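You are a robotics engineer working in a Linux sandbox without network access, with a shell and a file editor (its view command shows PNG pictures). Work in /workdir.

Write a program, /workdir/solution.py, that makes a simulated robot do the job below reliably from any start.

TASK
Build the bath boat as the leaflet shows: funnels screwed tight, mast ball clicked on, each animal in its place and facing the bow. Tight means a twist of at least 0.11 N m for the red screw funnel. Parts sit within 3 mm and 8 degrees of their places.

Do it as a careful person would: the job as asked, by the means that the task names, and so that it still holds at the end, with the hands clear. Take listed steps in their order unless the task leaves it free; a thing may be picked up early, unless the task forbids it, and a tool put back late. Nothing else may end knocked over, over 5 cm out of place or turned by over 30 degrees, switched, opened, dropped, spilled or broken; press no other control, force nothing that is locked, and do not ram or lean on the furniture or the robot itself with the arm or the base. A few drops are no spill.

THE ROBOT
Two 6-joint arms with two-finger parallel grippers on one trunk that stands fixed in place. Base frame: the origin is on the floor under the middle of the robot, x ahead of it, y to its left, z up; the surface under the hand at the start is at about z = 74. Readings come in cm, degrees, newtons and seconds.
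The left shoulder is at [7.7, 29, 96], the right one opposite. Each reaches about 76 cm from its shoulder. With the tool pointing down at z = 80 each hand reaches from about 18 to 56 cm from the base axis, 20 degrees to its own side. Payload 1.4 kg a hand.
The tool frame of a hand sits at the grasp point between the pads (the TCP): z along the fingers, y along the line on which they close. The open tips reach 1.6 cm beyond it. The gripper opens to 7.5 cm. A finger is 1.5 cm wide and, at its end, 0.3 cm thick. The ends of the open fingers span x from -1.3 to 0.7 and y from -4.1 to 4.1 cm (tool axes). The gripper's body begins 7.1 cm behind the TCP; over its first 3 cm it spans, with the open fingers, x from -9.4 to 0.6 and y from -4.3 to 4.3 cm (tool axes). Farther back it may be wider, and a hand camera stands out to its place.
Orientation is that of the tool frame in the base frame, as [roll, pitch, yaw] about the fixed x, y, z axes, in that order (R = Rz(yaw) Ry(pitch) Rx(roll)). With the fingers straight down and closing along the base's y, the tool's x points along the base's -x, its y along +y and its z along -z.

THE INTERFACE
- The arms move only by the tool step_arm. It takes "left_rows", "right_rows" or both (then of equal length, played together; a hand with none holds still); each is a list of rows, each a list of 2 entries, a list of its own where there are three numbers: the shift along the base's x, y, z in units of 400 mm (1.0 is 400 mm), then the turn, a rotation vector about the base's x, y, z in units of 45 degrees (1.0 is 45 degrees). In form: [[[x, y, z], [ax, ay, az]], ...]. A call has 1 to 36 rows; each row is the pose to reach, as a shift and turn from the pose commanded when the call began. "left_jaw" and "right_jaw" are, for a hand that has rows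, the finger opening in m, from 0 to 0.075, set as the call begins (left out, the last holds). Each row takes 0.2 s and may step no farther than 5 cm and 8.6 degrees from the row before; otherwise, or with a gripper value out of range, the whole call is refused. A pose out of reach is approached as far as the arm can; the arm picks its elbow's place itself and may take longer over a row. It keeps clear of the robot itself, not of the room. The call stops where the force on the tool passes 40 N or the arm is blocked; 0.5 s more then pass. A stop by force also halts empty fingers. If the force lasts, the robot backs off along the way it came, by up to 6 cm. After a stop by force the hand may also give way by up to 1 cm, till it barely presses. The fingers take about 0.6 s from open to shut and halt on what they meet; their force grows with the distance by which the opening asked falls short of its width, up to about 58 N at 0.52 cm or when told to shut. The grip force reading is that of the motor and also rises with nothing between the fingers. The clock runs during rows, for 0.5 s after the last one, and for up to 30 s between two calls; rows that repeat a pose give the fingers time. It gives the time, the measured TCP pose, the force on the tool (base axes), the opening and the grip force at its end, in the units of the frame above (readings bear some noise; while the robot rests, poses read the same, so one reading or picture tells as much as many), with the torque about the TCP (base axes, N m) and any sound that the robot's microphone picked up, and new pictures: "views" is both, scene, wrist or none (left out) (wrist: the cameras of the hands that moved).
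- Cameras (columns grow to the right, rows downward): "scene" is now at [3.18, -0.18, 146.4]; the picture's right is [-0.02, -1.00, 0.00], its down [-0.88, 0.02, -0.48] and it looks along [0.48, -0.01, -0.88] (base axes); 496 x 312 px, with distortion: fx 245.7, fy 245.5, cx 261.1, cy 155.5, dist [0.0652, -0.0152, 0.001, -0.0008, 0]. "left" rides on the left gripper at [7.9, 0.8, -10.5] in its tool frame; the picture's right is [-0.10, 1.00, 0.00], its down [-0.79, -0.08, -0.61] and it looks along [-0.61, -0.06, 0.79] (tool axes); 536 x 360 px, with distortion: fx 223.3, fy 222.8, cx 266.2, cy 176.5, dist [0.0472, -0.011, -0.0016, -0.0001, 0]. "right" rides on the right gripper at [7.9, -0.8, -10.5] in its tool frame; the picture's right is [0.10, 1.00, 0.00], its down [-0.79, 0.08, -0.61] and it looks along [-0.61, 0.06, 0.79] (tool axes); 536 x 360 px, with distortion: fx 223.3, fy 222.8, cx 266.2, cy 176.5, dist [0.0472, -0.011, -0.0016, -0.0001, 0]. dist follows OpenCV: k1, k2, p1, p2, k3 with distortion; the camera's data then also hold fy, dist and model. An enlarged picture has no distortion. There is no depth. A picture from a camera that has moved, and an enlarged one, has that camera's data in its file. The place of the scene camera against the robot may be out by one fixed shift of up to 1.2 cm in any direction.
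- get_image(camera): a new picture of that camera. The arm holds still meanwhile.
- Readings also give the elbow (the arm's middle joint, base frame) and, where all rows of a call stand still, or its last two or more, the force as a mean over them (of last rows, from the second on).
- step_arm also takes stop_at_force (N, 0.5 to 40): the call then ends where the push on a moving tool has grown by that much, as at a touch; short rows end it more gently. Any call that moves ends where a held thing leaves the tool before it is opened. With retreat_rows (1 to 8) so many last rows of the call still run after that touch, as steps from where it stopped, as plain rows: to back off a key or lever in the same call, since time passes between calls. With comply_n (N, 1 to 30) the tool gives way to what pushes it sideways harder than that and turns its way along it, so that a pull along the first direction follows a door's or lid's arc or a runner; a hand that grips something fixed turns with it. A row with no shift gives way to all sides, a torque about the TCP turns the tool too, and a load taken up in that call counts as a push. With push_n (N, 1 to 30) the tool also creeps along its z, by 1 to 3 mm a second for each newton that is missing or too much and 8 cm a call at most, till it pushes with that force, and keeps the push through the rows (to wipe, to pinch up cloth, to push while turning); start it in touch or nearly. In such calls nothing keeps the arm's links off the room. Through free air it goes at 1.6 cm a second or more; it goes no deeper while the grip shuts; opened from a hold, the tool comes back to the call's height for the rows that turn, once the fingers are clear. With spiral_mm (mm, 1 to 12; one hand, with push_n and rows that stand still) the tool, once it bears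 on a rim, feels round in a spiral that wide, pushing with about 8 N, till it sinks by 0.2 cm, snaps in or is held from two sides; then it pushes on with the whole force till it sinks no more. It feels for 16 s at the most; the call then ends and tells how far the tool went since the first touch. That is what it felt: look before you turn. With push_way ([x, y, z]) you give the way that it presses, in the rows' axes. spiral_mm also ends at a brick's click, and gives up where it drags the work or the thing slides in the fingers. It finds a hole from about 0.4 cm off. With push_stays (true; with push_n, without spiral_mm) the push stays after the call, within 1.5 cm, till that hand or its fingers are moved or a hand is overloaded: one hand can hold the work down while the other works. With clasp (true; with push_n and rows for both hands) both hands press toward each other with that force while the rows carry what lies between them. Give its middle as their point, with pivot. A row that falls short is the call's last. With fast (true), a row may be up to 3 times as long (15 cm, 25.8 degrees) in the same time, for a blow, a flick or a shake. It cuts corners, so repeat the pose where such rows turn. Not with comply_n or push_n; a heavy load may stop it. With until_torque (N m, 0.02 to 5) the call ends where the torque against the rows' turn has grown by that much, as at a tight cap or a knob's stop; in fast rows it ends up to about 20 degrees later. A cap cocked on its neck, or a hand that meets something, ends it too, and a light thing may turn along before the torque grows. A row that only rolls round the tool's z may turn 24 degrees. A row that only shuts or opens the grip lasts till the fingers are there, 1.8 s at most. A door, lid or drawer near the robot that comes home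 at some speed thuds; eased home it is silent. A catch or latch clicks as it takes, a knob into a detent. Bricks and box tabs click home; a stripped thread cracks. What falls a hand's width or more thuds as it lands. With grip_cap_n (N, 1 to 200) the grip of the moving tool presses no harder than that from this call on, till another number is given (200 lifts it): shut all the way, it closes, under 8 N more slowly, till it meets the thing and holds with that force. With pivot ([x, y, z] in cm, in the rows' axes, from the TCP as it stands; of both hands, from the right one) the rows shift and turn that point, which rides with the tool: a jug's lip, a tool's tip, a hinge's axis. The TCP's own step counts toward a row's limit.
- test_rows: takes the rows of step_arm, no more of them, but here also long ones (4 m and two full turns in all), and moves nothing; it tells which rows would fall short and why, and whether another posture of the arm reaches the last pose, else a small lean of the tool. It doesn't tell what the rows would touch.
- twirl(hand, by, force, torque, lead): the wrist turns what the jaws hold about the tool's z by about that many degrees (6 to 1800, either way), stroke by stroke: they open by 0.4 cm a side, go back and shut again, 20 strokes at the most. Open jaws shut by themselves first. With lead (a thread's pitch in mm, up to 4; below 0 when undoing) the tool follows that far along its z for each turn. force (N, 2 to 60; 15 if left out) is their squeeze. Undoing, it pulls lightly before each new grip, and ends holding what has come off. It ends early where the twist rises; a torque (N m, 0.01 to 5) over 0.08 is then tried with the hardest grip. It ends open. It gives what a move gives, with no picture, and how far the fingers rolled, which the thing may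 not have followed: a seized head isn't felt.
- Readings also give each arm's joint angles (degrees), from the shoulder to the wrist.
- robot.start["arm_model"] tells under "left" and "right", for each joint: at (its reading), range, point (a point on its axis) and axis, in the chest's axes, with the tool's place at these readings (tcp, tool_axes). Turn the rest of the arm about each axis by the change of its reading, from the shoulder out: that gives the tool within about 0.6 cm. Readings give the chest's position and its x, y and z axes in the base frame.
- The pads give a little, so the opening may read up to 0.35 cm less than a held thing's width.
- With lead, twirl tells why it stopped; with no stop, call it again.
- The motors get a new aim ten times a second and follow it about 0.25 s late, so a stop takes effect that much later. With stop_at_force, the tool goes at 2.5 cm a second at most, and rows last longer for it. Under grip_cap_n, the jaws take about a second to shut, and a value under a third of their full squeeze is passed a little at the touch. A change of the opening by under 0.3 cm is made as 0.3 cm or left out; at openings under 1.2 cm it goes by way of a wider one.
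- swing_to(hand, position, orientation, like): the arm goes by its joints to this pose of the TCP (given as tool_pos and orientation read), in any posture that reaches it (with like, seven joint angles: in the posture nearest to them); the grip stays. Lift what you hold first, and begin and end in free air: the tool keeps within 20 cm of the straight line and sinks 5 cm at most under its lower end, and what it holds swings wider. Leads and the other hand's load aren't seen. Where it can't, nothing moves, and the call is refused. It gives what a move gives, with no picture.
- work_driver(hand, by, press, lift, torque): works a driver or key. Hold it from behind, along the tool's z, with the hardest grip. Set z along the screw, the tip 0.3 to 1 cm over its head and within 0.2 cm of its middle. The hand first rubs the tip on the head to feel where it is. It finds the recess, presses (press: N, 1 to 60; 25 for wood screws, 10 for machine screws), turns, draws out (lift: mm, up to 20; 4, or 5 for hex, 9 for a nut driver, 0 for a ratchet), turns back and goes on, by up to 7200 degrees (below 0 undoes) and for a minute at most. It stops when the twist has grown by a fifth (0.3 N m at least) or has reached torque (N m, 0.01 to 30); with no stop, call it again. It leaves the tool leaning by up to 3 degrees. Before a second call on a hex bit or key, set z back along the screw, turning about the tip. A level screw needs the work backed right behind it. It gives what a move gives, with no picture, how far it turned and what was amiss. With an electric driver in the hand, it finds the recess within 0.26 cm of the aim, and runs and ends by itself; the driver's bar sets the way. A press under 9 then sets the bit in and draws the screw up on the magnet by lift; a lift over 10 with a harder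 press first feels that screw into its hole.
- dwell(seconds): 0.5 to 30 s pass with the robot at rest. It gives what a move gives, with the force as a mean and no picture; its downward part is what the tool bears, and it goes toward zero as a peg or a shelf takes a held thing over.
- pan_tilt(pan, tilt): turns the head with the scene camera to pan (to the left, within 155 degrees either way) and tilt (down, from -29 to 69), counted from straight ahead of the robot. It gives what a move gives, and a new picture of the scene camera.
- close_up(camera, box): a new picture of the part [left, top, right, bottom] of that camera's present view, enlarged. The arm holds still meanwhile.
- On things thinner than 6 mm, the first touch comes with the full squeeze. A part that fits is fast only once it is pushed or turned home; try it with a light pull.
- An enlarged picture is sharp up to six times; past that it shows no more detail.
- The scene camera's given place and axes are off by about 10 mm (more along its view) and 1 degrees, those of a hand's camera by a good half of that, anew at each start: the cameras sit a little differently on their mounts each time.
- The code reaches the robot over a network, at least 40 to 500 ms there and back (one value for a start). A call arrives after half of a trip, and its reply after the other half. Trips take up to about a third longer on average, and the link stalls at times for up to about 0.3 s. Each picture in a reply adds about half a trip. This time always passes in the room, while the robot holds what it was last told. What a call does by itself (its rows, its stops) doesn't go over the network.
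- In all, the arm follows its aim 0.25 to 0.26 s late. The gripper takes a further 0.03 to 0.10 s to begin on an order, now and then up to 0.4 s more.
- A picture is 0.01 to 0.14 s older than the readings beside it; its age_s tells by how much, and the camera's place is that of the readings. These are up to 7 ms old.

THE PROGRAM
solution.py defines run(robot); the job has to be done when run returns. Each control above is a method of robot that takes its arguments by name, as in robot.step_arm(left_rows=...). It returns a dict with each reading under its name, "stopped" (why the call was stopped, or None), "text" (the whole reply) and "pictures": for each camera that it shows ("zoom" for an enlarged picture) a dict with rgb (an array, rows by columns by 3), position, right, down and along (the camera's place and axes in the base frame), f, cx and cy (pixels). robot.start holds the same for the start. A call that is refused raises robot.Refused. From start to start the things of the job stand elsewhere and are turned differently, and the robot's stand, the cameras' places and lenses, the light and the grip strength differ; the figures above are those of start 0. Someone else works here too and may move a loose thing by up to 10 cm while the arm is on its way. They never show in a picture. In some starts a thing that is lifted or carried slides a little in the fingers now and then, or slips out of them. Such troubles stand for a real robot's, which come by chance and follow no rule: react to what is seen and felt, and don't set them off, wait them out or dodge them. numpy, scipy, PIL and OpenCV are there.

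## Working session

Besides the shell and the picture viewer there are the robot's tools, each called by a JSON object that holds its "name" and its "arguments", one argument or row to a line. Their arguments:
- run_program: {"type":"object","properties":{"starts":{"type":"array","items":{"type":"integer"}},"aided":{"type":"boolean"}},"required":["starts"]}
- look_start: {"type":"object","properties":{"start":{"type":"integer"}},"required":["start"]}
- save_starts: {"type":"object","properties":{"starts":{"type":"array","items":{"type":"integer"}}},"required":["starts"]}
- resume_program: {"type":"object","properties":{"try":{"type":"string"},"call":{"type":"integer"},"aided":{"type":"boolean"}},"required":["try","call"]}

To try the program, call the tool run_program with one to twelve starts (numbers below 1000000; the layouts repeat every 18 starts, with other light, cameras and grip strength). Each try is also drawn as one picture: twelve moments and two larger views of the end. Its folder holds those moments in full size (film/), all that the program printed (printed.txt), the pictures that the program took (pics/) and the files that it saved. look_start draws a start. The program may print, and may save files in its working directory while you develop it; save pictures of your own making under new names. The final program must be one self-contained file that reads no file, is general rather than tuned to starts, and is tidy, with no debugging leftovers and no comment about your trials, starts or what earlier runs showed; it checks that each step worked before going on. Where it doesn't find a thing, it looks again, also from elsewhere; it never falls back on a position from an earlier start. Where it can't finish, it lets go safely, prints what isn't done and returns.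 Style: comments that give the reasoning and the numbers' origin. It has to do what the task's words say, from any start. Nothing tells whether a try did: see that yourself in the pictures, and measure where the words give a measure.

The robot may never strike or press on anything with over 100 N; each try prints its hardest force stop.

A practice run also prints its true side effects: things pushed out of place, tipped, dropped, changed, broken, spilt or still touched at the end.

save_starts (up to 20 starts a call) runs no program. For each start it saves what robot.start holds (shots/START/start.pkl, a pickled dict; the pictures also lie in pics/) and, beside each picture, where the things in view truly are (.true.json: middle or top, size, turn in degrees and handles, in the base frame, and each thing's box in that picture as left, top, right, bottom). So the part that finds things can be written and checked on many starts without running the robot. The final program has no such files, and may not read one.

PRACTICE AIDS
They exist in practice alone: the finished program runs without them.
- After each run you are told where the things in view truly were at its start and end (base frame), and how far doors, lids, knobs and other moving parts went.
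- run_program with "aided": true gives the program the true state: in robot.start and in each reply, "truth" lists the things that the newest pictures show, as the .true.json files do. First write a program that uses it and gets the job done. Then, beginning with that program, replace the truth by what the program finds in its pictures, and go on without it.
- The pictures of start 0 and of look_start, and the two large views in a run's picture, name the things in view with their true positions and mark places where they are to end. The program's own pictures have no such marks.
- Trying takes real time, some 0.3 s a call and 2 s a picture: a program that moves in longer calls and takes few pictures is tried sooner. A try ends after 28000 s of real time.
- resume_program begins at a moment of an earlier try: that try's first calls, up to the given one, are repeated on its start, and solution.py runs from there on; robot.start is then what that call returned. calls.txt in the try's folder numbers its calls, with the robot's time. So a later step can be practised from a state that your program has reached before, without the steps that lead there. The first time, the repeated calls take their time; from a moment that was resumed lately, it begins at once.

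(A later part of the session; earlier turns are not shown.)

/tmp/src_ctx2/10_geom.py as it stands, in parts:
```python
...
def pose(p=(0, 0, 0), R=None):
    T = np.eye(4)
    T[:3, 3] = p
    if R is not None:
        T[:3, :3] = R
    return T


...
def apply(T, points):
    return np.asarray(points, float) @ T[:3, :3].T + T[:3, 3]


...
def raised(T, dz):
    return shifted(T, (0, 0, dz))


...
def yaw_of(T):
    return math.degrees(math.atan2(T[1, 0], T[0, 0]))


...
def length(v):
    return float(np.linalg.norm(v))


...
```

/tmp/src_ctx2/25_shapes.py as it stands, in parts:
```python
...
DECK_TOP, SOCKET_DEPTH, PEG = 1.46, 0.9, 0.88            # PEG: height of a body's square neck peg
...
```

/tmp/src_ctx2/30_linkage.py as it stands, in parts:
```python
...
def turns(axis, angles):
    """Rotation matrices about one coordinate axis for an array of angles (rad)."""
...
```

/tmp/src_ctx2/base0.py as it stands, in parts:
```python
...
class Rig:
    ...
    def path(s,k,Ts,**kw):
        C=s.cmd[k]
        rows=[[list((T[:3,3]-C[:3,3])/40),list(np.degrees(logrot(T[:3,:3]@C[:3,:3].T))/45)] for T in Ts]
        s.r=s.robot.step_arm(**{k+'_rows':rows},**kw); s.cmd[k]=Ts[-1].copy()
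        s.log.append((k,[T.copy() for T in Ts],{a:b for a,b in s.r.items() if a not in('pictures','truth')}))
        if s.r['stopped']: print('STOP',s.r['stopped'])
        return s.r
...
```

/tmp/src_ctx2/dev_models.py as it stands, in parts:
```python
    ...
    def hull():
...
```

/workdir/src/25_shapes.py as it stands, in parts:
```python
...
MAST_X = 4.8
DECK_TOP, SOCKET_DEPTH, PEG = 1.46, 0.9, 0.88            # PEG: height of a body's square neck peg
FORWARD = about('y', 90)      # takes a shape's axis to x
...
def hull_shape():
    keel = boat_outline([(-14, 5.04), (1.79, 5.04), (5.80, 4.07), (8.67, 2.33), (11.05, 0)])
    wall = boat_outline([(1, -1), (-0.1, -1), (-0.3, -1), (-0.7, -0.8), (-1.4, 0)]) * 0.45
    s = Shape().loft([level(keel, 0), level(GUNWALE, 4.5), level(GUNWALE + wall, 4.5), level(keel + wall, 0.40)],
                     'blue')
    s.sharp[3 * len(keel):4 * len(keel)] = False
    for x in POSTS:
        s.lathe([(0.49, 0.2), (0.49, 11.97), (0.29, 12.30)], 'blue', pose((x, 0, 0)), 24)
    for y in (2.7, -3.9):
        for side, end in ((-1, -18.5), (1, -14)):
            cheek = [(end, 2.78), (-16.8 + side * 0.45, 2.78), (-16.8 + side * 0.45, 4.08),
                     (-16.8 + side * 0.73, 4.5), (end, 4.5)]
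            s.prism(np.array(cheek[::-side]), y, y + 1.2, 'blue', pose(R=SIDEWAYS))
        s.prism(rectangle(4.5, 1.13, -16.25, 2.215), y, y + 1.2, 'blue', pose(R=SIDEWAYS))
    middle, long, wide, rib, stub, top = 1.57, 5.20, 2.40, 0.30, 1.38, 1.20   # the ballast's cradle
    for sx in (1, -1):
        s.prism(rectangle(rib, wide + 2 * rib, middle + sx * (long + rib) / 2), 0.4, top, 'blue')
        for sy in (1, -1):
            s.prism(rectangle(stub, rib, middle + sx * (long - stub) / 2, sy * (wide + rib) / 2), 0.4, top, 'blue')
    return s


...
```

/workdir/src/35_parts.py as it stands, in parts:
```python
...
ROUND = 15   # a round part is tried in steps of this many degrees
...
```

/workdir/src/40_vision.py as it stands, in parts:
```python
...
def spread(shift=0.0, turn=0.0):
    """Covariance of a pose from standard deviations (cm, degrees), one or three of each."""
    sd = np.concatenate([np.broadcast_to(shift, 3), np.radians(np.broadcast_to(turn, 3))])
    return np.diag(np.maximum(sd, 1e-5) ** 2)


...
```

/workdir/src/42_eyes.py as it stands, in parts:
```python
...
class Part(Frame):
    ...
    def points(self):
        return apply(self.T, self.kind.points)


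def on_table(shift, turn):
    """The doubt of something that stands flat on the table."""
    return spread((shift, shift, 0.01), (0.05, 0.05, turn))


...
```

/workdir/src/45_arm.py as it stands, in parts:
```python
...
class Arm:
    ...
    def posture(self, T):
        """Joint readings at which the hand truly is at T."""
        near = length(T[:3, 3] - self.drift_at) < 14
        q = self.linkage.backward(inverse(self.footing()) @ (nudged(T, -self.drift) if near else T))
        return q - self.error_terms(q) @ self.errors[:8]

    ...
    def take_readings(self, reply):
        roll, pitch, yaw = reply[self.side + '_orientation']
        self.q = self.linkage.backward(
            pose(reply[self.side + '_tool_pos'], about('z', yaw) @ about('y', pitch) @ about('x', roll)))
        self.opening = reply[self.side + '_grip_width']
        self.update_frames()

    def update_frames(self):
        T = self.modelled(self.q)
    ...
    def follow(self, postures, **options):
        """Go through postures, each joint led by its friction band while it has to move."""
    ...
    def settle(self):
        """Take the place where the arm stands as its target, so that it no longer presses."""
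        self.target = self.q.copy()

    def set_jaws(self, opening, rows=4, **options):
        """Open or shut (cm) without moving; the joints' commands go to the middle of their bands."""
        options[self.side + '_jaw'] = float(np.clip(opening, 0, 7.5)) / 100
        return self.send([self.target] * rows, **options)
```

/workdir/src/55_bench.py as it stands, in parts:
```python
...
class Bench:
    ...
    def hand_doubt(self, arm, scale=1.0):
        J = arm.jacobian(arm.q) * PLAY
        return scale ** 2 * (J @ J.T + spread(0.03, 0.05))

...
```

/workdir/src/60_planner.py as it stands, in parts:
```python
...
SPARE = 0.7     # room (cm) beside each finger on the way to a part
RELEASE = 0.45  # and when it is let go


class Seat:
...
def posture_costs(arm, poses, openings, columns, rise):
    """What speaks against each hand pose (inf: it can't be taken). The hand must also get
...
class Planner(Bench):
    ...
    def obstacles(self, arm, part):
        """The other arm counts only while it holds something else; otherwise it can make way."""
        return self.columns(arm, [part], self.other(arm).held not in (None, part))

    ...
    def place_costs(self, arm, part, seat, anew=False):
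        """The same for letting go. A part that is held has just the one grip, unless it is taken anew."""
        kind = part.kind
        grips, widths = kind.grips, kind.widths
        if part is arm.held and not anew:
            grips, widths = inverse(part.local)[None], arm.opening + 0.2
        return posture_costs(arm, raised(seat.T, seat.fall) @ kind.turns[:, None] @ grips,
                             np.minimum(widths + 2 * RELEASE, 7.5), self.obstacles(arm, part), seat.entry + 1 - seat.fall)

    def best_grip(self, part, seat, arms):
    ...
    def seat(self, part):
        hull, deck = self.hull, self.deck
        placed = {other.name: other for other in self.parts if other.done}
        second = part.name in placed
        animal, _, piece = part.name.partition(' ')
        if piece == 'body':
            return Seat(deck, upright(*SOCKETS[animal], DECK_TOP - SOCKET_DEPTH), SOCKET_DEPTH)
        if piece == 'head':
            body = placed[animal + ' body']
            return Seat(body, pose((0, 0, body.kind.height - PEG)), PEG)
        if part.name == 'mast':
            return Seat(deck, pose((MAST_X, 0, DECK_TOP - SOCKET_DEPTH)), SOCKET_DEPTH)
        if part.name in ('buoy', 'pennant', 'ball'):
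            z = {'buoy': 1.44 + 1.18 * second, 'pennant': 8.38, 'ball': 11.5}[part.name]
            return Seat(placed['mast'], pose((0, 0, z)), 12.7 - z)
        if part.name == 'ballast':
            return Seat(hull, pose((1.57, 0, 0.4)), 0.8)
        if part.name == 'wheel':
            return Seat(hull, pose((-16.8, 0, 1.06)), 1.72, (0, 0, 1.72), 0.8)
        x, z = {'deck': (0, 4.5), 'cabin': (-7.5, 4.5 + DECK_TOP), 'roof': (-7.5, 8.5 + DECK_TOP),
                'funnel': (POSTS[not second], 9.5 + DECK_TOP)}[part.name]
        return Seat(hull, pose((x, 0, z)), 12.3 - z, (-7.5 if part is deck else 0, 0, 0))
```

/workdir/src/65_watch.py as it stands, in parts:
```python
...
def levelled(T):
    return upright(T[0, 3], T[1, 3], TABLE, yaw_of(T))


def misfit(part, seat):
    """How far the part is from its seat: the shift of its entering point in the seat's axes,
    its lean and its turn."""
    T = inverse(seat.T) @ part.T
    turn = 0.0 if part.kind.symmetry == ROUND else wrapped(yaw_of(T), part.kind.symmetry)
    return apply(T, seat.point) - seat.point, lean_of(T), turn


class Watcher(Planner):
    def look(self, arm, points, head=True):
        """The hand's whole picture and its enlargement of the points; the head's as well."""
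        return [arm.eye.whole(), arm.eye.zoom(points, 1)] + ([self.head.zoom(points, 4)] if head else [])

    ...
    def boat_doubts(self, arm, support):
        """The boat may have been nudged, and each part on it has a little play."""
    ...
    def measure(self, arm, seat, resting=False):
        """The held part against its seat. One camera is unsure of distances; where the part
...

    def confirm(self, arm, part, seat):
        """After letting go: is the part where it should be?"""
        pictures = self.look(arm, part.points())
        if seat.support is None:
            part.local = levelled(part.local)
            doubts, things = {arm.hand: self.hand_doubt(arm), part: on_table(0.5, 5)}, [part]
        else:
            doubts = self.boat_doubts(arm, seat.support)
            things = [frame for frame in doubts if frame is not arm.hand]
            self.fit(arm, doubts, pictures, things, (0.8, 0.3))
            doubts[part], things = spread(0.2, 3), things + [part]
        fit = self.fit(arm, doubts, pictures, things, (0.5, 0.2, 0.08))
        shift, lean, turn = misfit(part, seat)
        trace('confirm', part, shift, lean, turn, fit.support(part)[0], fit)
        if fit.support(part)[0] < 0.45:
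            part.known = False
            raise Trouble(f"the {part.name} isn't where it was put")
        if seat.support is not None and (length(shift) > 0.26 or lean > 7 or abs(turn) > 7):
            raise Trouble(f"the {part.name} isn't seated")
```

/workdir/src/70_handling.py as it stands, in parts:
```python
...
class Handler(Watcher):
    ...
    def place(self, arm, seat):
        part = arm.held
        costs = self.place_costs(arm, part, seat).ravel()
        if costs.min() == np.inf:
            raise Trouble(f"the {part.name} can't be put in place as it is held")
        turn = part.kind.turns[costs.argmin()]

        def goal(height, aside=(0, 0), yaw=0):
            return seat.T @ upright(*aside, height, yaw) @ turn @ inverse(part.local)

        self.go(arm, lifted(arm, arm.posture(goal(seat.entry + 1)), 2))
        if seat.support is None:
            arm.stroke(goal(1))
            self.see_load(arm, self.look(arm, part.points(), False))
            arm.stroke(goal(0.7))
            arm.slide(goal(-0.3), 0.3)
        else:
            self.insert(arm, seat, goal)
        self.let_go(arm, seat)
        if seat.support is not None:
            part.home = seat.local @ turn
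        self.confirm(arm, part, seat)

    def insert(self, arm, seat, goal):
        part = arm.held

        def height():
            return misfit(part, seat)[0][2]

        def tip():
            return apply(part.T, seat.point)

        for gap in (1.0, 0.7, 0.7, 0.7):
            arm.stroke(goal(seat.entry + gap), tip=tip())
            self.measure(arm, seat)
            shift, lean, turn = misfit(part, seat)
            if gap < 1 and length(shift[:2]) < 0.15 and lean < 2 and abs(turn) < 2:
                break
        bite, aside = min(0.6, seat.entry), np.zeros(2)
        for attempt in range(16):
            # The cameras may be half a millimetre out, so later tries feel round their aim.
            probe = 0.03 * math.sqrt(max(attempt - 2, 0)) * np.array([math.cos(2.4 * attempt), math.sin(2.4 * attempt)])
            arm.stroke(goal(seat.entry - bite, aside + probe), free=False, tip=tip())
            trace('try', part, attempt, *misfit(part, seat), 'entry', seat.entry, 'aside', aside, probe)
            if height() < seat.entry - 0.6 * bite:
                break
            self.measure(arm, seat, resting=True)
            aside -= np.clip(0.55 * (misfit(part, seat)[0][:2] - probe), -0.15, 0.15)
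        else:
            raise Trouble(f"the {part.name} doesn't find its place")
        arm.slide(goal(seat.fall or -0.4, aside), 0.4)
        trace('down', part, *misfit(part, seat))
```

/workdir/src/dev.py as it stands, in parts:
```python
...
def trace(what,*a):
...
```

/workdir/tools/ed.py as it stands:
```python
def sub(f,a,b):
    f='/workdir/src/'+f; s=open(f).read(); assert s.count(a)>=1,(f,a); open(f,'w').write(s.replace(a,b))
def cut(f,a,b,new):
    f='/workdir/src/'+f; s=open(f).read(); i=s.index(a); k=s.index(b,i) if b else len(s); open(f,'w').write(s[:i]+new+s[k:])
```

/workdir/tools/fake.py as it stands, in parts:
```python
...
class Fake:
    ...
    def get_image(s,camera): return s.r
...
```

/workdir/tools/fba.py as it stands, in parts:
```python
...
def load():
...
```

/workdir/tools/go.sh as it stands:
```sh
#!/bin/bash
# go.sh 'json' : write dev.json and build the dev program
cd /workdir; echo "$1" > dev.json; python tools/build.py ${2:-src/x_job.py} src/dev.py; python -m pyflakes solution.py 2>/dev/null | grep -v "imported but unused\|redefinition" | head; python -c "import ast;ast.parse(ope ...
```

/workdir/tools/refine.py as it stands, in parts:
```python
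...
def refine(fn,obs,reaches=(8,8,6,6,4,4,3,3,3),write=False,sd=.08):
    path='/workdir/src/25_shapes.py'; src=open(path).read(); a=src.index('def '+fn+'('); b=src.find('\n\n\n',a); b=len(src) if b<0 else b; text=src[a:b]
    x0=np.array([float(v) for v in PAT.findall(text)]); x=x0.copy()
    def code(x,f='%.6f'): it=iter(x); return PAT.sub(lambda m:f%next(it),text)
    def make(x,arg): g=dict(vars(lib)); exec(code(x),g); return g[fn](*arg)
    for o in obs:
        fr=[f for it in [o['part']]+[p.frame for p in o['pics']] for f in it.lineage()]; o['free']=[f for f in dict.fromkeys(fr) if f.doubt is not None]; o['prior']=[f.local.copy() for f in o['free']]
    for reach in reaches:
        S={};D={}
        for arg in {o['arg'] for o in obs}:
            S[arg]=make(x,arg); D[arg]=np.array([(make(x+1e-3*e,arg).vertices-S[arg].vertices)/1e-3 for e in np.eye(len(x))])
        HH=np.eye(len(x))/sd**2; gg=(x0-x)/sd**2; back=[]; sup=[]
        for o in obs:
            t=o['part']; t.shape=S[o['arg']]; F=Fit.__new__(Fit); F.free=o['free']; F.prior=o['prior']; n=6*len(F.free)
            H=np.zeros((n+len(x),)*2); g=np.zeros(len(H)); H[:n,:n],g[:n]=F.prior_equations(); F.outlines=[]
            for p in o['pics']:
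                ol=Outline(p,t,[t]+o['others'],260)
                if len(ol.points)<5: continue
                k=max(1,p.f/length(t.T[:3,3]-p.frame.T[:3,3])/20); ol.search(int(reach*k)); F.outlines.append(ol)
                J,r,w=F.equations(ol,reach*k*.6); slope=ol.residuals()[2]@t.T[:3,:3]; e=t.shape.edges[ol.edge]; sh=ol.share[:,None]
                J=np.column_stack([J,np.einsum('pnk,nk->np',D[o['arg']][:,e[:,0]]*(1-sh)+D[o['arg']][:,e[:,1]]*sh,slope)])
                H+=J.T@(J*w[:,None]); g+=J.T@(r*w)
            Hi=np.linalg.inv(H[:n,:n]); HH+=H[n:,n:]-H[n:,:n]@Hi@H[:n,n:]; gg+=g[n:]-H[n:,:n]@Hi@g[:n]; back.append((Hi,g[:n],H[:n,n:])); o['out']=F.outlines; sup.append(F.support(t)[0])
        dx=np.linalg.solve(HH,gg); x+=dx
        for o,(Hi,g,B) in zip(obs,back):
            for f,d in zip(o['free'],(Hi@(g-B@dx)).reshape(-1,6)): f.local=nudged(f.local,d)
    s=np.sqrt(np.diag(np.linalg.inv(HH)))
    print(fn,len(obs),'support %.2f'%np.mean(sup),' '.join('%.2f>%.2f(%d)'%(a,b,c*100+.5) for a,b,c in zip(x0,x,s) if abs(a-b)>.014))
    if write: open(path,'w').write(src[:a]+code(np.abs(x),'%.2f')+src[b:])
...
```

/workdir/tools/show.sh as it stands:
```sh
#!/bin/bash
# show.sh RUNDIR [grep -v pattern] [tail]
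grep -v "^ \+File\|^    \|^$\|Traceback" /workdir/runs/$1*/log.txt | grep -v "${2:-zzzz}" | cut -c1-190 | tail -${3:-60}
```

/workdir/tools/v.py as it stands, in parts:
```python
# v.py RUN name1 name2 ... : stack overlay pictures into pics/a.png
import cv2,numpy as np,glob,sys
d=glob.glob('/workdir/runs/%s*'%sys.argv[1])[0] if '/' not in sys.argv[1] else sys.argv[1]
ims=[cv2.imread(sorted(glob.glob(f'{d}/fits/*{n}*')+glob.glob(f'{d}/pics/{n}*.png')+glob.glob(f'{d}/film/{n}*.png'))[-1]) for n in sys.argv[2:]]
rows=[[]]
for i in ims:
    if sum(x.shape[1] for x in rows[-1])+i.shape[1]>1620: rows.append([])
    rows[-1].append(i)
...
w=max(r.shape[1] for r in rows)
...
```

```bash
cd /workdir; tools/show.sh 018 " load \|stroke" 120 | cut -c1-150
```

```text
 181    0 ===== 3 ballast
 185  269 refind ballast 0.98 [-0.1   0.12 -0.  ] [ 0.  -0.  -0.8]
 189  277 grip ballast left 2.42 tilt 0.00 miss [-0.02 -0.01 -0.04] width 5.00 4.97 [-13.  21. 123.  36.   2.  -8.]
 197  289 measure ballast [-0.11  0.2   1.45] 0.66 -0.02 ['0.85', '0.90'] drift [ 0.13 -0.03 -0.06] [ 0.1 -0.2  0.2]
 201  292 measure ballast [-0.    0.07  1.5 ] 0.47 -0.05 ['0.77', '0.89'] drift [ 0.11  0.04 -0.12] [ 0.1 -0.3  0.1]
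 202  295 try ballast 0 [ 0.19 -0.11  0.87] 0.47 -0.42 entry 0.80 aside [0. 0.] [0. 0.]
 205  295 measure ballast [ 0.26 -0.12  0.87] 0.57 -0.25 ['0.86', '0.91'] drift [ 0.08 -0.03 -0.06] [-0.1 -0.1  0.1]
 206  298 try ballast 1 [-0.13 -0.34  0.81] 1.14 -0.66 entry 0.80 aside [-0.14  0.07] [-0.  0.]
 209  298 measure ballast [-0.14 -0.35  0.82] 1.32 -0.99 ['0.85', '0.90'] drift [ 0.07 -0.01 -0.05] [-0.1 -0.1  0.1]
 210  301 try ballast 2 [0.05 0.08 0.87] 0.56 -0.50 entry 0.80 aside [-0.06  0.22] [ 0. -0.]
 213  301 measure ballast [0.1  0.14 0.85] 0.76 -0.32 ['0.86', '0.90'] drift [ 0.12 -0.06 -0.05] [-0.2 -0.2  0.1]
 214  304 try ballast 3 [-0.11  0.11  0.26] 0.34 -0.24 entry 0.80 aside [-0.12  0.14] [0.02 0.02]
 215  305 down ballast [-0.11  0.13  0.07] 0.38 -0.23
 220  308 confirm ballast [-0.13  0.08  0.13] 1.36 -0.31 0.87
 220  308 CHECKPOINT 4 call 220
 220  308 ===== 4 deck
 225  325 refind deck 0.84 [-0.1   0.01 -0.01] [-0.   0.  -0.1]
 229  332 grip deck right 0.13 tilt 0.03 miss [-0.02 -0.14 -0.13] width 0.45 0.44 [ 36.  61.  46.  71.  -1. -55.]
 237  341 measure deck [-0.02 -0.17  8.44] 0.27 0.02 ['0.92', '0.90'] drift [ 0.01  0.01 -0.03] [-0. -0. -0.]
 241  344 measure deck [-0.06 -0.08  8.46] 0.39 -0.03 ['0.92', '0.92'] drift [ 0.02 -0.   -0.04] [-0. -0.  0.]
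 242  347 try deck 0 [ 0.05 -0.02  7.15] 0.39 0.07 entry 7.80 aside [0. 0.] [0. 0.]
 243  352 down deck [-0.03 -0.02  0.44] 0.04 0.06
 248  355 confirm deck [ 0.03 -0.02 -0.01] 0.32 0.02 0.86
 248  355 CHECKPOINT 5 call 248
 248  355 ===== 5 cabin
 253  370 refind cabin 0.92 [-0.14  0.14 -0.  ] [ 0.   0.  -0.9]
 257  378 grip cabin left 0.30 tilt 0.02 miss [-0.05 -0.01 -0.04] width 5.20 5.13 [  3.  29. 108.  43.   2.  18.]
 265  387 measure cabin [0.16 0.14 7.33] 0.62 0.21 ['0.78', '0.70', '0.87'] drift [ 0.04 -0.05 -0.05] [-0.3 -0.   0. ]
 269  390 measure cabin [-0.06  0.03  6.93] 0.19 -0.00 ['0.78', '0.55', '0.86'] drift [ 0.06 -0.06 -0.04] [-0.5 -0.1  0. ]
 270  393 try cabin 0 [ 0.05 -0.01  5.8 ] 0.45 -0.10 entry 6.34 aside [0. 0.] [0. 0.]
 271  397 down cabin [ 0.09  0.06 -0.04] 0.36 -0.00
 276  401 confirm cabin [ 0.03  0.02 -0.05] 0.13 -0.15 0.75
 276  401 CHECKPOINT 6 call 276
 276  401 ===== 6 roof
 280  413 refind roof 0.95 [-0.12  0.12 -0.  ] [-0.   0.  -0.6]
 284  421 grip roof left 1.16 tilt 0.01 miss [-0.07 -0.11 -0.16] width 5.80 5.73 [ -9.  35. 100.  45.   2. -46.]
 292  432 slid? roof 0.74 [ 0.05 -0.02 -0.11] [-0.2  1.2 -0.4]
 292  432 slid? roof 0.74 [ 0.05 -0.02 -0.1 ] [-0.2  1.1 -0.4]
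 292  432 slid? roof 0.75 [ 0.05 -0.02 -0.1 ] [-0.2  1.1 -0.4]
 292  432 slid? roof 0.75 [ 0.05 -0.02 -0.1 ] [-0.2  1.1 -0.4]
 292  432 measure roof [0.2  0.14 3.55] 0.82 0.07 ['0.78', '0.66', '0.87'] drift [ 0.03 -0.1  -0.02] [-0.3 -0.  -0. ]
 296  435 measure roof [-0.09  0.06  2.84] 0.29 0.17 ['0.82', '0.56', '0.85'] drift [ 0.02 -0.04 -0.01] [-0.4 -0.  -0. ]
 297  438 try roof 0 [0.02 0.03 1.91] 0.31 -0.04 entry 2.34 aside [0. 0.] [0. 0.]
 298  440 down roof [ 0.01  0.08 -0.02] 0.33 -0.04
 303  443 confirm roof [-0.    0.03 -0.05] 0.73 -0.15 0.80
 303  443 CHECKPOINT 7 call 303
 303  443 ===== 7 funnel
 307  452 refind funnel 0.80 [-0.1   0.14  0.  ] [-0. -0.  0.]
 311  460 grip funnel left 0.62 tilt 0.01 miss [ 0.04  0.02 -0.14] width 2.40 2.28 [-22.  55.  59.  66.   2.   7.]
 319  468 measure funnel [ 0.   -0.01  2.12] 0.12 0.00 ['0.80', '0.83', '0.90'] drift [ 0.01 -0.08 -0.05] [-0.2 -0.3 -0. ]
 323  472 measure funnel [-0.19 -0.12  1.75] 0.41 0.00 ['0.82', '0.82', '0.91'] drift [ 0.   -0.09 -0.07] [-0.2 -0.2  0.1]
 327  475 measure funnel [0.04 0.04 2.36] 0.22 0.00 ['0.82', '0.77', '0.90'] drift [ 0.01 -0.07 -0.08] [-0.2 -0.3 -0. ]
 328  478 try funnel 0 [ 0.13 -0.04  1.21] 0.50 0.00 entry 1.34 aside [0. 0.] [0. 0.]
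 331  478 measure funnel [-0.04 -0.03  1.29] 0.63 0.00 ['0.78', '0.77', '0.91'] drift [-0.01 -0.04 -0.01] [-0.2 -0.3 -0.1]
 332  481 try funnel 1 [0.15 0.01 1.29] 0.52 0.00 entry 1.34 aside [0.02 0.02] [-0.  0.]
 335  481 measure funnel [0.18 0.01 1.3 ] 0.61 0.00 ['0.79', '0.76', '0.92'] drift [-0.01 -0.06  0.  ] [-0.3 -0.4 -0. ]
 336  484 try funnel 2 [ 0.01 -0.1   1.31] 0.40 0.00 entry 1.34 aside [-0.08  0.01] [ 0. -0.]
 339  484 measure funnel [-0.04  0.02  1.3 ] 0.75 0.00 ['0.76', '0.81', '0.91'] drift [-0.03 -0.04 -0.01] [-0.2 -0.3 -0. ]
 340  487 try funnel 3 [ 0.05 -0.    1.29] 0.42 0.00 entry 1.34 aside [-0.05 -0.  ] [0.02 0.02]
 343  487 measure funnel [-0.04 -0.    1.29] 0.71 0.00 ['0.78', '0.81', '0.93'] drift [ 0.01 -0.06 -0.02] [-0.4 -0.3 -0. ]
 344  490 try funnel 4 [-0.05  0.01  1.27] 0.54 0.00 entry 1.34 aside [-0.02  0.01] [-0.04 -0.01]
 347  490 measure funnel [-0.03  0.03  1.29] 0.47 0.00 ['0.78', '0.84', '0.93'] drift [ 0.03 -0.08  0.01] [-0.3 -0.4  0. ]
 348  493 try funnel 5 [ 0.02 -0.02  1.3 ] 0.44 0.00 entry 1.34 aside [-0.03 -0.01] [ 0.04 -0.03]
 351  493 measure funnel [-0.   -0.03  1.3 ] 0.38 0.00 ['0.78', '0.86', '0.93'] drift [ 0.02 -0.06  0.01] [-0.2 -0.4  0. ]
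 352  496 try funnel 6 [0.03 0.04 1.33] 0.57 0.00 entry 1.34 aside [-0.   -0.01] [-0.02  0.06]
 355  496 measure funnel [-0.03  0.02  1.29] 0.20 0.00 ['0.79', '0.84', '0.94'] drift [ 0.   -0.07 -0.03] [-0.3 -0.3 -0.1]
 356  499 try funnel 7 [ 0.02 -0.02  1.3 ] 0.25 0.00 entry 1.34 aside [0.01 0.01] [-0.03 -0.06]
 359  499 measure funnel [-0.   -0.02  1.29] 0.18 0.00 ['0.79', '0.83', '0.91'] drift [ 0.   -0.06 -0.04] [-0.3 -0.4 -0.1]
 360  502 try funnel 8 [0.15 0.09 1.24] 0.55 0.00 entry 1.34 aside [-0.01 -0.01] [0.07 0.03]
 363  502 measure funnel [0.15 0.1  1.29] 0.66 0.00 ['0.78', '0.87', '0.94'] drift [ 0.02 -0.07  0.  ] [-0.3 -0.4 -0.1]
 364  505 try funnel 9 [-0.01 -0.05  1.31] 0.35 0.00 entry 1.34 aside [-0.05 -0.05] [-0.07  0.03]
 367  505 measure funnel [-0.05  0.01  1.3 ] 0.46 0.00 ['0.78', '0.85', '0.93'] drift [-0.01 -0.07  0.01] [-0.3 -0.4  0. ]
 368  508 try funnel 10 [ 0.01 -0.05  1.28] 0.36 0.00 entry 1.34 aside [-0.06 -0.04] [ 0.04 -0.08]
 371  508 measure funnel [-0.01 -0.03  1.29] 0.34 0.00 ['0.78', '0.90', '0.94'] drift [-0.   -0.06  0.02] [-0.2 -0.5 -0.1]
 372  511 try funnel 11 [0.1  0.01 1.31] 0.56 0.00 entry 1.34 aside [-0.03 -0.06] [0.03 0.09]
 375  511 measure funnel [-0.02  0.03  1.3 ] 0.76 0.00 ['0.81', '0.92', '0.94'] drift [ 0.03 -0.07  0.02] [-0.3 -0.5 -0. ]
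 376  514 try funnel 12 [-0.03 -0.01  1.31] 0.37 0.00 entry 1.34 aside [-0.01 -0.03] [-0.08 -0.05]
 379  514 measure funnel [-0.04  0.01  1.3 ] 1.52 0.00 ['0.75', '0.82', '0.93'] drift [-0.01 -0.04 -0.01] [-0.2 -0.4 -0. ]
 380  517 try funnel 13 [ 0.04 -0.02  1.29] 0.42 0.00 entry 1.34 aside [-0.03 -0.06] [ 0.1  -0.02]
 383  517 measure funnel [-0.04 -0.02  1.3 ] 0.69 0.00 ['0.77', '0.89', '0.93'] drift [-0.01 -0.05  0.  ] [-0.2 -0.4 -0. ]
 384  520 try funnel 14 [0.02 0.01 1.31] 0.38 0.00 entry 1.34 aside [ 0.04 -0.07] [-0.06  0.08]
 387  520 measure funnel [-0.03 -0.    1.3 ] 1.00 0.00 ['0.80', '0.88', '0.91'] drift [ 0.   -0.05  0.  ] [-0.3 -0.4 -0. ]
 388  523 try funnel 15 [ 0.05 -0.04  1.3 ] 0.19 0.00 entry 1.34 aside [ 0.02 -0.02] [-0.01 -0.11]
 391  523 measure funnel [-0.03 -0.04  1.29] 0.21 0.00 ['0.80', '0.83', '0.92'] drift [ 0.01  0.01 -0.01] [-0.2 -0.4 -0.1]
<run_path>.Trouble: the funnel doesn't find its place
 391  523 end, real 251 s
```

```bash
cd /workdir; python tools/v.py 018 0327_measure 0391_measure; cat runs/018_start2/printed.txt | tail -5; ls runs/018_start2; tail -3 runs/018_start2/calls.txt | cut -c1-300
```

```text
<run_path>.Trouble: the funnel doesn't find its place
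calls.txt
ck04.pkl
ck05.pkl
ck06.pkl
ck07.pkl
film
film.png
fits
log.txt
pics
printed.txt
solution.py
389 523.5 s get_image
390 523.6 s close_up
391 523.8 s close_up
```

View /workdir/pics/a.png

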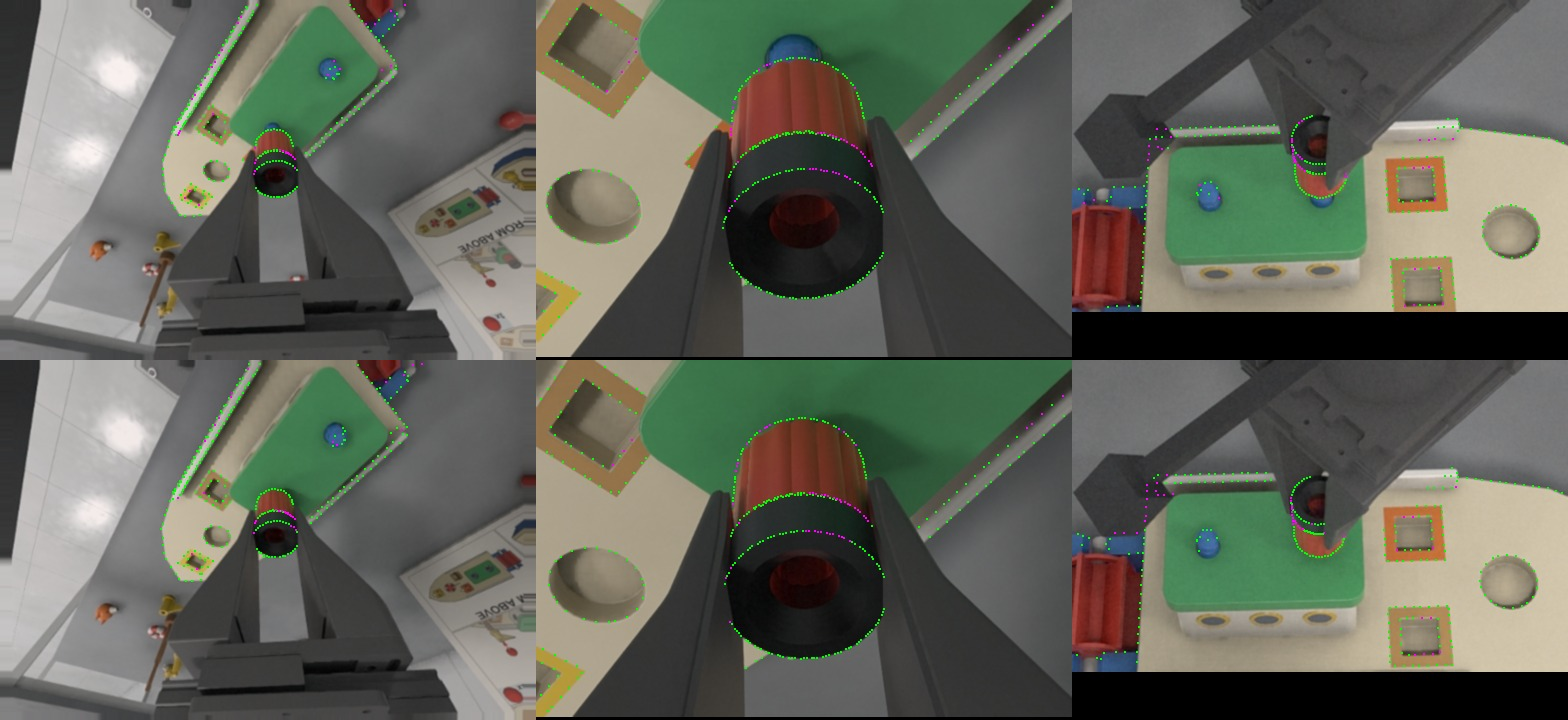

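```bash
cd /workdir; cat > solution.py <<'E'
def run(robot):
    def show(r): print(r['t'],r['left_tool_pos'],r['left_orientation'],r['left_grip_width'],r['left_wrist_torque'],r['left_force'],r['stopped']); 
    for k in range(4):
        r=robot.twirl(hand='left',by=540,force=15,torque=0.16,lead=3)
        show(r); 
        print([l for l in r['text'].split('\n') if not l.startswith(('left_','right_','chest','head','t:'))])
        robot.get_image(camera='left'); robot.get_image(camera='scene')
E
```

```text
(no output)
```

{"name": "resume_program", "arguments": {
  "try": "runs/018_start2",
  "call": 391
}}

```text
start 2: the program ran to its end; ended at 629 s after 12 calls; force stops 0; side effects: boat funnel0 is still touched; picture: runs/019_start2/film.png
truly, at the start (base frame, cm): blue boat hull middle [51.8, -6.9, 80.1], turned -94.0 degrees; steel ballast bar middle [27.6, 24.1, 74.8], turned -97.0 degrees; cream boat deck middle [35.4, -5.9, 75.4], turned -82.0 degrees; white boat cabin middle [33.8, 32.5, 76.0], turned -16.0 degrees; green cabin roof middle [37.1, 21.5, 74.5], turned 35.0 degrees; brown boat mast middle [39.4, -37.2, 80.3], turned -83.0 degrees; striped lifebuoy middle [38.8, -43.4, 74.6], turned 113.0 degrees; striped lifebuoy middle [66.0, -27.5, 74.6], turned -107.0 degrees; yellow pennant middle [37.1, -31.1, 75.5], turned -140.0 degrees; giraffe body middle [45.5, -45.0, 77.4], turned -128.0 degrees; giraffe head middle [48.1, -57.9, 75.8], turned 165.0 degrees; lion body middle [48.4, -28.3, 76.3], turned 144.0 degrees; lion head middle [68.5, -35.1, 75.8], turned 3.0 degrees; fox body middle [51.2, -34.5, 76.3], turned 91.0 degrees; fox head middle [28.6, -41.1, 75.7], turned 52.0 degrees; red screw funnel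 middle [45.6, 14.1, 75.8], turned 12.0 degrees
truly, at the end (base frame, cm): blue boat hull middle [33.7, -3.1, 80.1], turned -89.0 degrees; red paddle wheel middle [33.5, 11.5, 77.3], turned -89.0 degrees; cream boat deck middle [33.8, -5.4, 79.9], turned -89.0 degrees; white boat cabin middle [33.7, 2.1, 81.9], turned -89.0 degrees; green cabin roof middle [33.6, 2.2, 84.4], turned -91.0 degrees; brown boat mast middle [39.4, -37.2, 80.3], turned -83.0 degrees; striped lifebuoy middle [38.8, -43.4, 74.6], turned 113.0 degrees; striped lifebuoy middle [66.0, -27.5, 74.6], turned -107.0 degrees; yellow pennant middle [37.1, -31.1, 75.5], turned -140.0 degrees; giraffe body middle [45.5, -45.0, 77.4], turned -128.0 degrees; giraffe head middle [48.1, -57.9, 75.8], turned 165.0 degrees; lion body middle [48.4, -28.3, 76.3], turned 144.0 degrees; lion head middle [68.5, -35.1, 75.8], turned 3.0 degrees; fox body middle [51.2, -34.5, 76.3], turned 91.0 degrees; fox head middle [28.6, -41.1, 75.7], turned 52.0 degrees; red screw funnel middle [33.7, -0.5, 87.8], turned -97.0 degrees
553.5 [32.84, -0.14, 87.52] [179.9, 2.4, 9.7] 2.35 [-0.05, 0.1, 0.0] [1.5, -3.2, 0.6] the arm has no room for the strokes
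['fingers rolled: 103.0', 'strokes: 5', 'stopped: the arm has no room for the strokes']
577.6 [32.77, -0.15, 86.62] [-179.6, 2.2, 9.4] 2.32 [-0.05, 0.06, 0.07] [3.3, -4.2, 0.5] the arm has no room for the strokes
['fingers rolled: 3.0', 'strokes: 3', 'stopped: the arm has no room for the strokes']
602.5 [32.93, -0.28, 86.64] [-179.1, 1.4, 9.1] 2.35 [-0.04, 0.03, 0.07] [2.5, -2.5, 1.3] the arm has no room for the strokes
['fingers rolled: 3.0', 'strokes: 3', 'stopped: the arm has no room for the strokes']
628.7 [33.19, -0.68, 86.67] [-179.1, 0.9, 8.8] 2.35 [-0.11, 0.06, 0.0] [2.1, -2.2, 1.0] the arm has no room for the strokes
['fingers rolled: 3.0', 'strokes: 3', 'stopped: the arm has no room for the strokes']
```

```bash
cd /workdir; python - <<'E'
import json
d=json.load(open('shots/2/pics/000_scene.true.json'))
print([k for k in d]); print([t for t in d['things'] if 'funnel' in t['name'] or 'hull' in t['name']])
E
cat > /tmp/e.py <<'E'
import sys; sys.path.insert(0,'tools')
from ed import *
sub('25_shapes.py',"DECK_TOP, SOCKET_DEPTH, PEG = 1.46,","DECK_TOP, SOCKET_DEPTH, PEG = 1.42,")
sub('25_shapes.py',"top = 1.57, 5.20,","top = 1.50, 5.20,")
sub('60_planner.py',"pose((1.57, 0, 0.4))","pose((1.5, 0, 0.4))")
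sub('60_planner.py',"""        return posture_costs(arm, raised(seat.T, seat.fall) @ kind.turns[:, None] @ grips,
                             np.minimum(widths + 2 * RELEASE, 7.5), self.obstacles(arm, part), seat.entry + 1 - seat.fall)
""","""        costs = posture_costs(arm, raised(seat.T, seat.fall) @ kind.turns[:, None] @ grips,
                              np.minimum(widths + 2 * RELEASE, 7.5), self.obstacles(arm, part), seat.entry + 1 - seat.fall)
        if part.name == 'funnel' and seat.support is not None:   # from there the hand has to turn clockwise
            costs = np.mean([np.roll(costs, k, 0) for k in range(SWEEP // ROUND + 1)], 0)
        return costs
""")
sub('60_planner.py',"RELEASE = 0.45  # and when it is let go\n","RELEASE = 0.45  # and when it is let go\nSWEEP = 180     # degrees of one screwing stroke\n")
sub('45_arm.py',"        self.update_frames()\n\n    def update_frames","        self.twist = reply[self.side + '_wrist_torque'][2]\n        self.force = np.array(reply[self.side + '_force'])\n        self.update_frames()\n\n    def update_frames")
cut('65_watch.py',"    def confirm(self","        shift, lean, turn = misfit(part, seat)\n        trace('confirm'","""    def locate(self, arm, part, seat, doubt):
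        \"\"\"A part on the boat, and the boat itself. Gives the share of its edges that were found.\"\"\"
        pictures = self.look(arm, part.points())
        doubts = self.boat_doubts(arm, seat.support)
        things = [frame for frame in doubts if frame is not arm.hand]
        self.fit(arm, doubts, pictures, things, (0.8, 0.3))
        fit = self.fit(arm, {**doubts, part: doubt}, pictures, things + [part], (0.5, 0.2, 0.08))
        trace('locate', part, *misfit(part, seat), fit.support(part)[0], self.hull.T, fit)
        return fit.support(part)[0]

    def confirm(self, arm, part, seat):
        \"\"\"After letting go: is the part where it should be?\"\"\"
        if seat.support is None:
            part.local = levelled(part.local)
            fit = self.fit(arm, {arm.hand: self.hand_doubt(arm), part: on_table(0.5, 5)}, self.look(arm, part.points()),
                           [part], (0.5, 0.2, 0.08))
            support = fit.support(part)[0]
        else:
            support = self.locate(arm, part, seat, spread(0.2, 3))
""")
sub('65_watch.py',"trace('confirm', part, shift, lean, turn, fit.support(part)[0], fit)\n        if fit.support(part)[0] < 0.45:","trace('confirm', part, shift, lean, turn, support)\n        if support < 0.45:")
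sub('70_handling.py',"""        else:
            self.insert(arm, seat, goal)
""","""        elif part.name == 'funnel':
            self.hover(arm, seat, goal)
            self.screw(arm, seat, goal)
        else:
            self.hover(arm, seat, goal)
            self.insert(arm, seat, goal)
""")
cut('70_handling.py',"    def insert(self","        bite, aside","""    def hover(self, arm, seat, goal):
        \"\"\"Brings the held part to rest just over its seat.\"\"\"
        part = arm.held
        for gap in (1.0, 0.7, 0.7, 0.7):
            arm.stroke(goal(seat.entry + gap), tip=apply(part.T, seat.point))
            self.measure(arm, seat)
            shift, lean, turn = misfit(part, seat)
            if gap < 1 and length(shift[:2]) < 0.15 and lean < 2 and abs(turn) < 2:
                break

    def screw(self, arm, seat, goal):
        part, aside = arm.held, np.zeros(2)
        for attempt in range(10):
            arm.stroke(goal(seat.entry - 0.6, aside), free=False, tip=apply(part.T, seat.point))
            self.measure(arm, seat, resting=True)
            shift = misfit(part, seat)[0]
            if length(shift[:2]) < 0.07:
                break
            aside -= np.clip(0.55 * shift[:2], -0.15, 0.15)
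        height, PITCH = 1.2, 0.35
        for stroke in range(20):
            angle = SWEEP if height > 0.25 else 15
            arm.follow([arm.posture(goal(height - 0.3 - PITCH * a / 360, (0, 0), -a)) for a in np.arange(5, angle + 1, 5)])
            trace('turn', angle, 'twist', arm.twist, arm.force, np.degrees(arm.q - arm.target).round(1))
            grip = part.local
            part.parent, part.local = seat.support, raised(seat.local, height - PITCH * angle / 360)
            self.locate(arm, part, seat, spread((0.03, 0.03, 0.3), (0.5, 0.5, 0.01)))
            height = misfit(part, seat)[0][2]
            part.parent, part.local = arm.hand, grip
            if angle < SWEEP:
                for a0 in range(15, SWEEP, 15):
                    arm.follow([arm.posture(goal(height - 0.3, (0, 0), -a)) for a in a0 + np.arange(3, 16, 3)])
                    trace('turn', a0 + 15, 'twist', arm.twist, arm.force, np.degrees(arm.q - arm.target).round(1))
                    part.parent, part.local = seat.support, raised(seat.local, height)
                    yaw = yaw_of(self.hull.T)
                    self.locate(arm, part, seat, spread((0.03, 0.03, 0.3), (0.5, 0.5, 0.01)))
                    height = misfit(part, seat)[0][2]
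                    part.parent, part.local = arm.hand, grip
                    if yaw - yaw_of(self.hull.T) > 3:
                        return
                angle = SWEEP
            arm.settle()
            arm.set_jaws(2.4 + 2 * SPARE)
            arm.follow([arm.posture(goal(height, (0, 0), -a)) for a in np.arange(angle - 7.5, -1, -7.5)])
            arm.stroke(goal(height))
            arm.settle()
            arm.set_jaws(0, 6, grip_cap_n=12)

    def insert(self, arm, seat, goal):
        part = arm.held

        def height():
            return misfit(part, seat)[0][2]

        def tip():
            return apply(part.T, seat.point)

""")
E
python /tmp/e.py; tools/go.sh '{"until":8,"resume":"runs/018_start2/ck07.pkl"}'
```

```text
['time_s', 'things']
[{'name': 'blue boat hull', 'centre': [51.8, -6.9, 80.1], 'size': [32.5, 12.0, 12.3], 'yaw': -94.0, 'tilt': 0, 'foot_top_z': [74.0, 86.3], 'box': [223, 122, 315, 156]}, {'name': 'red screw funnel', 'centre': [45.6, 14.1, 75.8], 'size': [2.3, 2.3, 3.6], 'yaw': 12.0, 'tilt': 0, 'foot_top_z': [74.0, 77.6]}]
```

{"name": "resume_program", "arguments": {
  "try": "runs/018_start2",
  "call": 303
}}

```text
start 2: the program ran to its end; ended at 794 s after 205 calls; force stops 0; side effects: none; picture: runs/020_start2/film.png
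truly, at the start (base frame, cm): blue boat hull middle [51.8, -6.9, 80.1], turned -94.0 degrees; steel ballast bar middle [27.6, 24.1, 74.8], turned -97.0 degrees; cream boat deck middle [35.4, -5.9, 75.4], turned -82.0 degrees; white boat cabin middle [33.8, 32.5, 76.0], turned -16.0 degrees; green cabin roof middle [37.1, 21.5, 74.5], turned 35.0 degrees; brown boat mast middle [39.4, -37.2, 80.3], turned -83.0 degrees; striped lifebuoy middle [38.8, -43.4, 74.6], turned 113.0 degrees; striped lifebuoy middle [66.0, -27.5, 74.6], turned -107.0 degrees; yellow pennant middle [37.1, -31.1, 75.5], turned -140.0 degrees; giraffe body middle [45.5, -45.0, 77.4], turned -128.0 degrees; giraffe head middle [48.1, -57.9, 75.8], turned 165.0 degrees; lion body middle [48.4, -28.3, 76.3], turned 144.0 degrees; lion head middle [68.5, -35.1, 75.8], turned 3.0 degrees; fox body middle [51.2, -34.5, 76.3], turned 91.0 degrees; fox head middle [28.6, -41.1, 75.7], turned 52.0 degrees; red screw funnel middle [45.6, 14.1, 75.8], turned 12.0 degrees
truly, at the end (base frame, cm): blue boat hull middle [32.0, 1.1, 80.1], turned 150.0 degrees; steel ballast bar middle [28.8, 2.9, 75.3], turned 150.0 degrees; red paddle wheel middle [44.5, -6.3, 77.3], turned 150.0 degrees; cream boat deck middle [54.4, -11.9, 75.4], turned -107.0 degrees; white boat cabin middle [35.3, -3.8, 77.1], turned 150.0 degrees; green cabin roof middle [57.1, -5.1, 75.9], turned -106.0 degrees; brown boat mast middle [39.4, -37.2, 80.3], turned -83.0 degrees; striped lifebuoy middle [38.8, -43.4, 74.6], turned 113.0 degrees; striped lifebuoy middle [66.0, -27.5, 74.6], turned -107.0 degrees; yellow pennant middle [37.1, -31.1, 75.5], turned -140.0 degrees; giraffe body middle [45.5, -45.0, 77.4], turned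 -128.0 degrees; giraffe head middle [48.1, -57.9, 75.8], turned 165.0 degrees; lion body middle [48.4, -28.3, 76.3], turned 144.0 degrees; lion head middle [68.5, -35.1, 75.8], turned 3.0 degrees; fox body middle [51.2, -34.5, 76.3], turned 91.0 degrees; fox head middle [28.6, -41.1, 75.7], turned 52.0 degrees
<run_path>.Trouble: the funnel isn't where it was put
```

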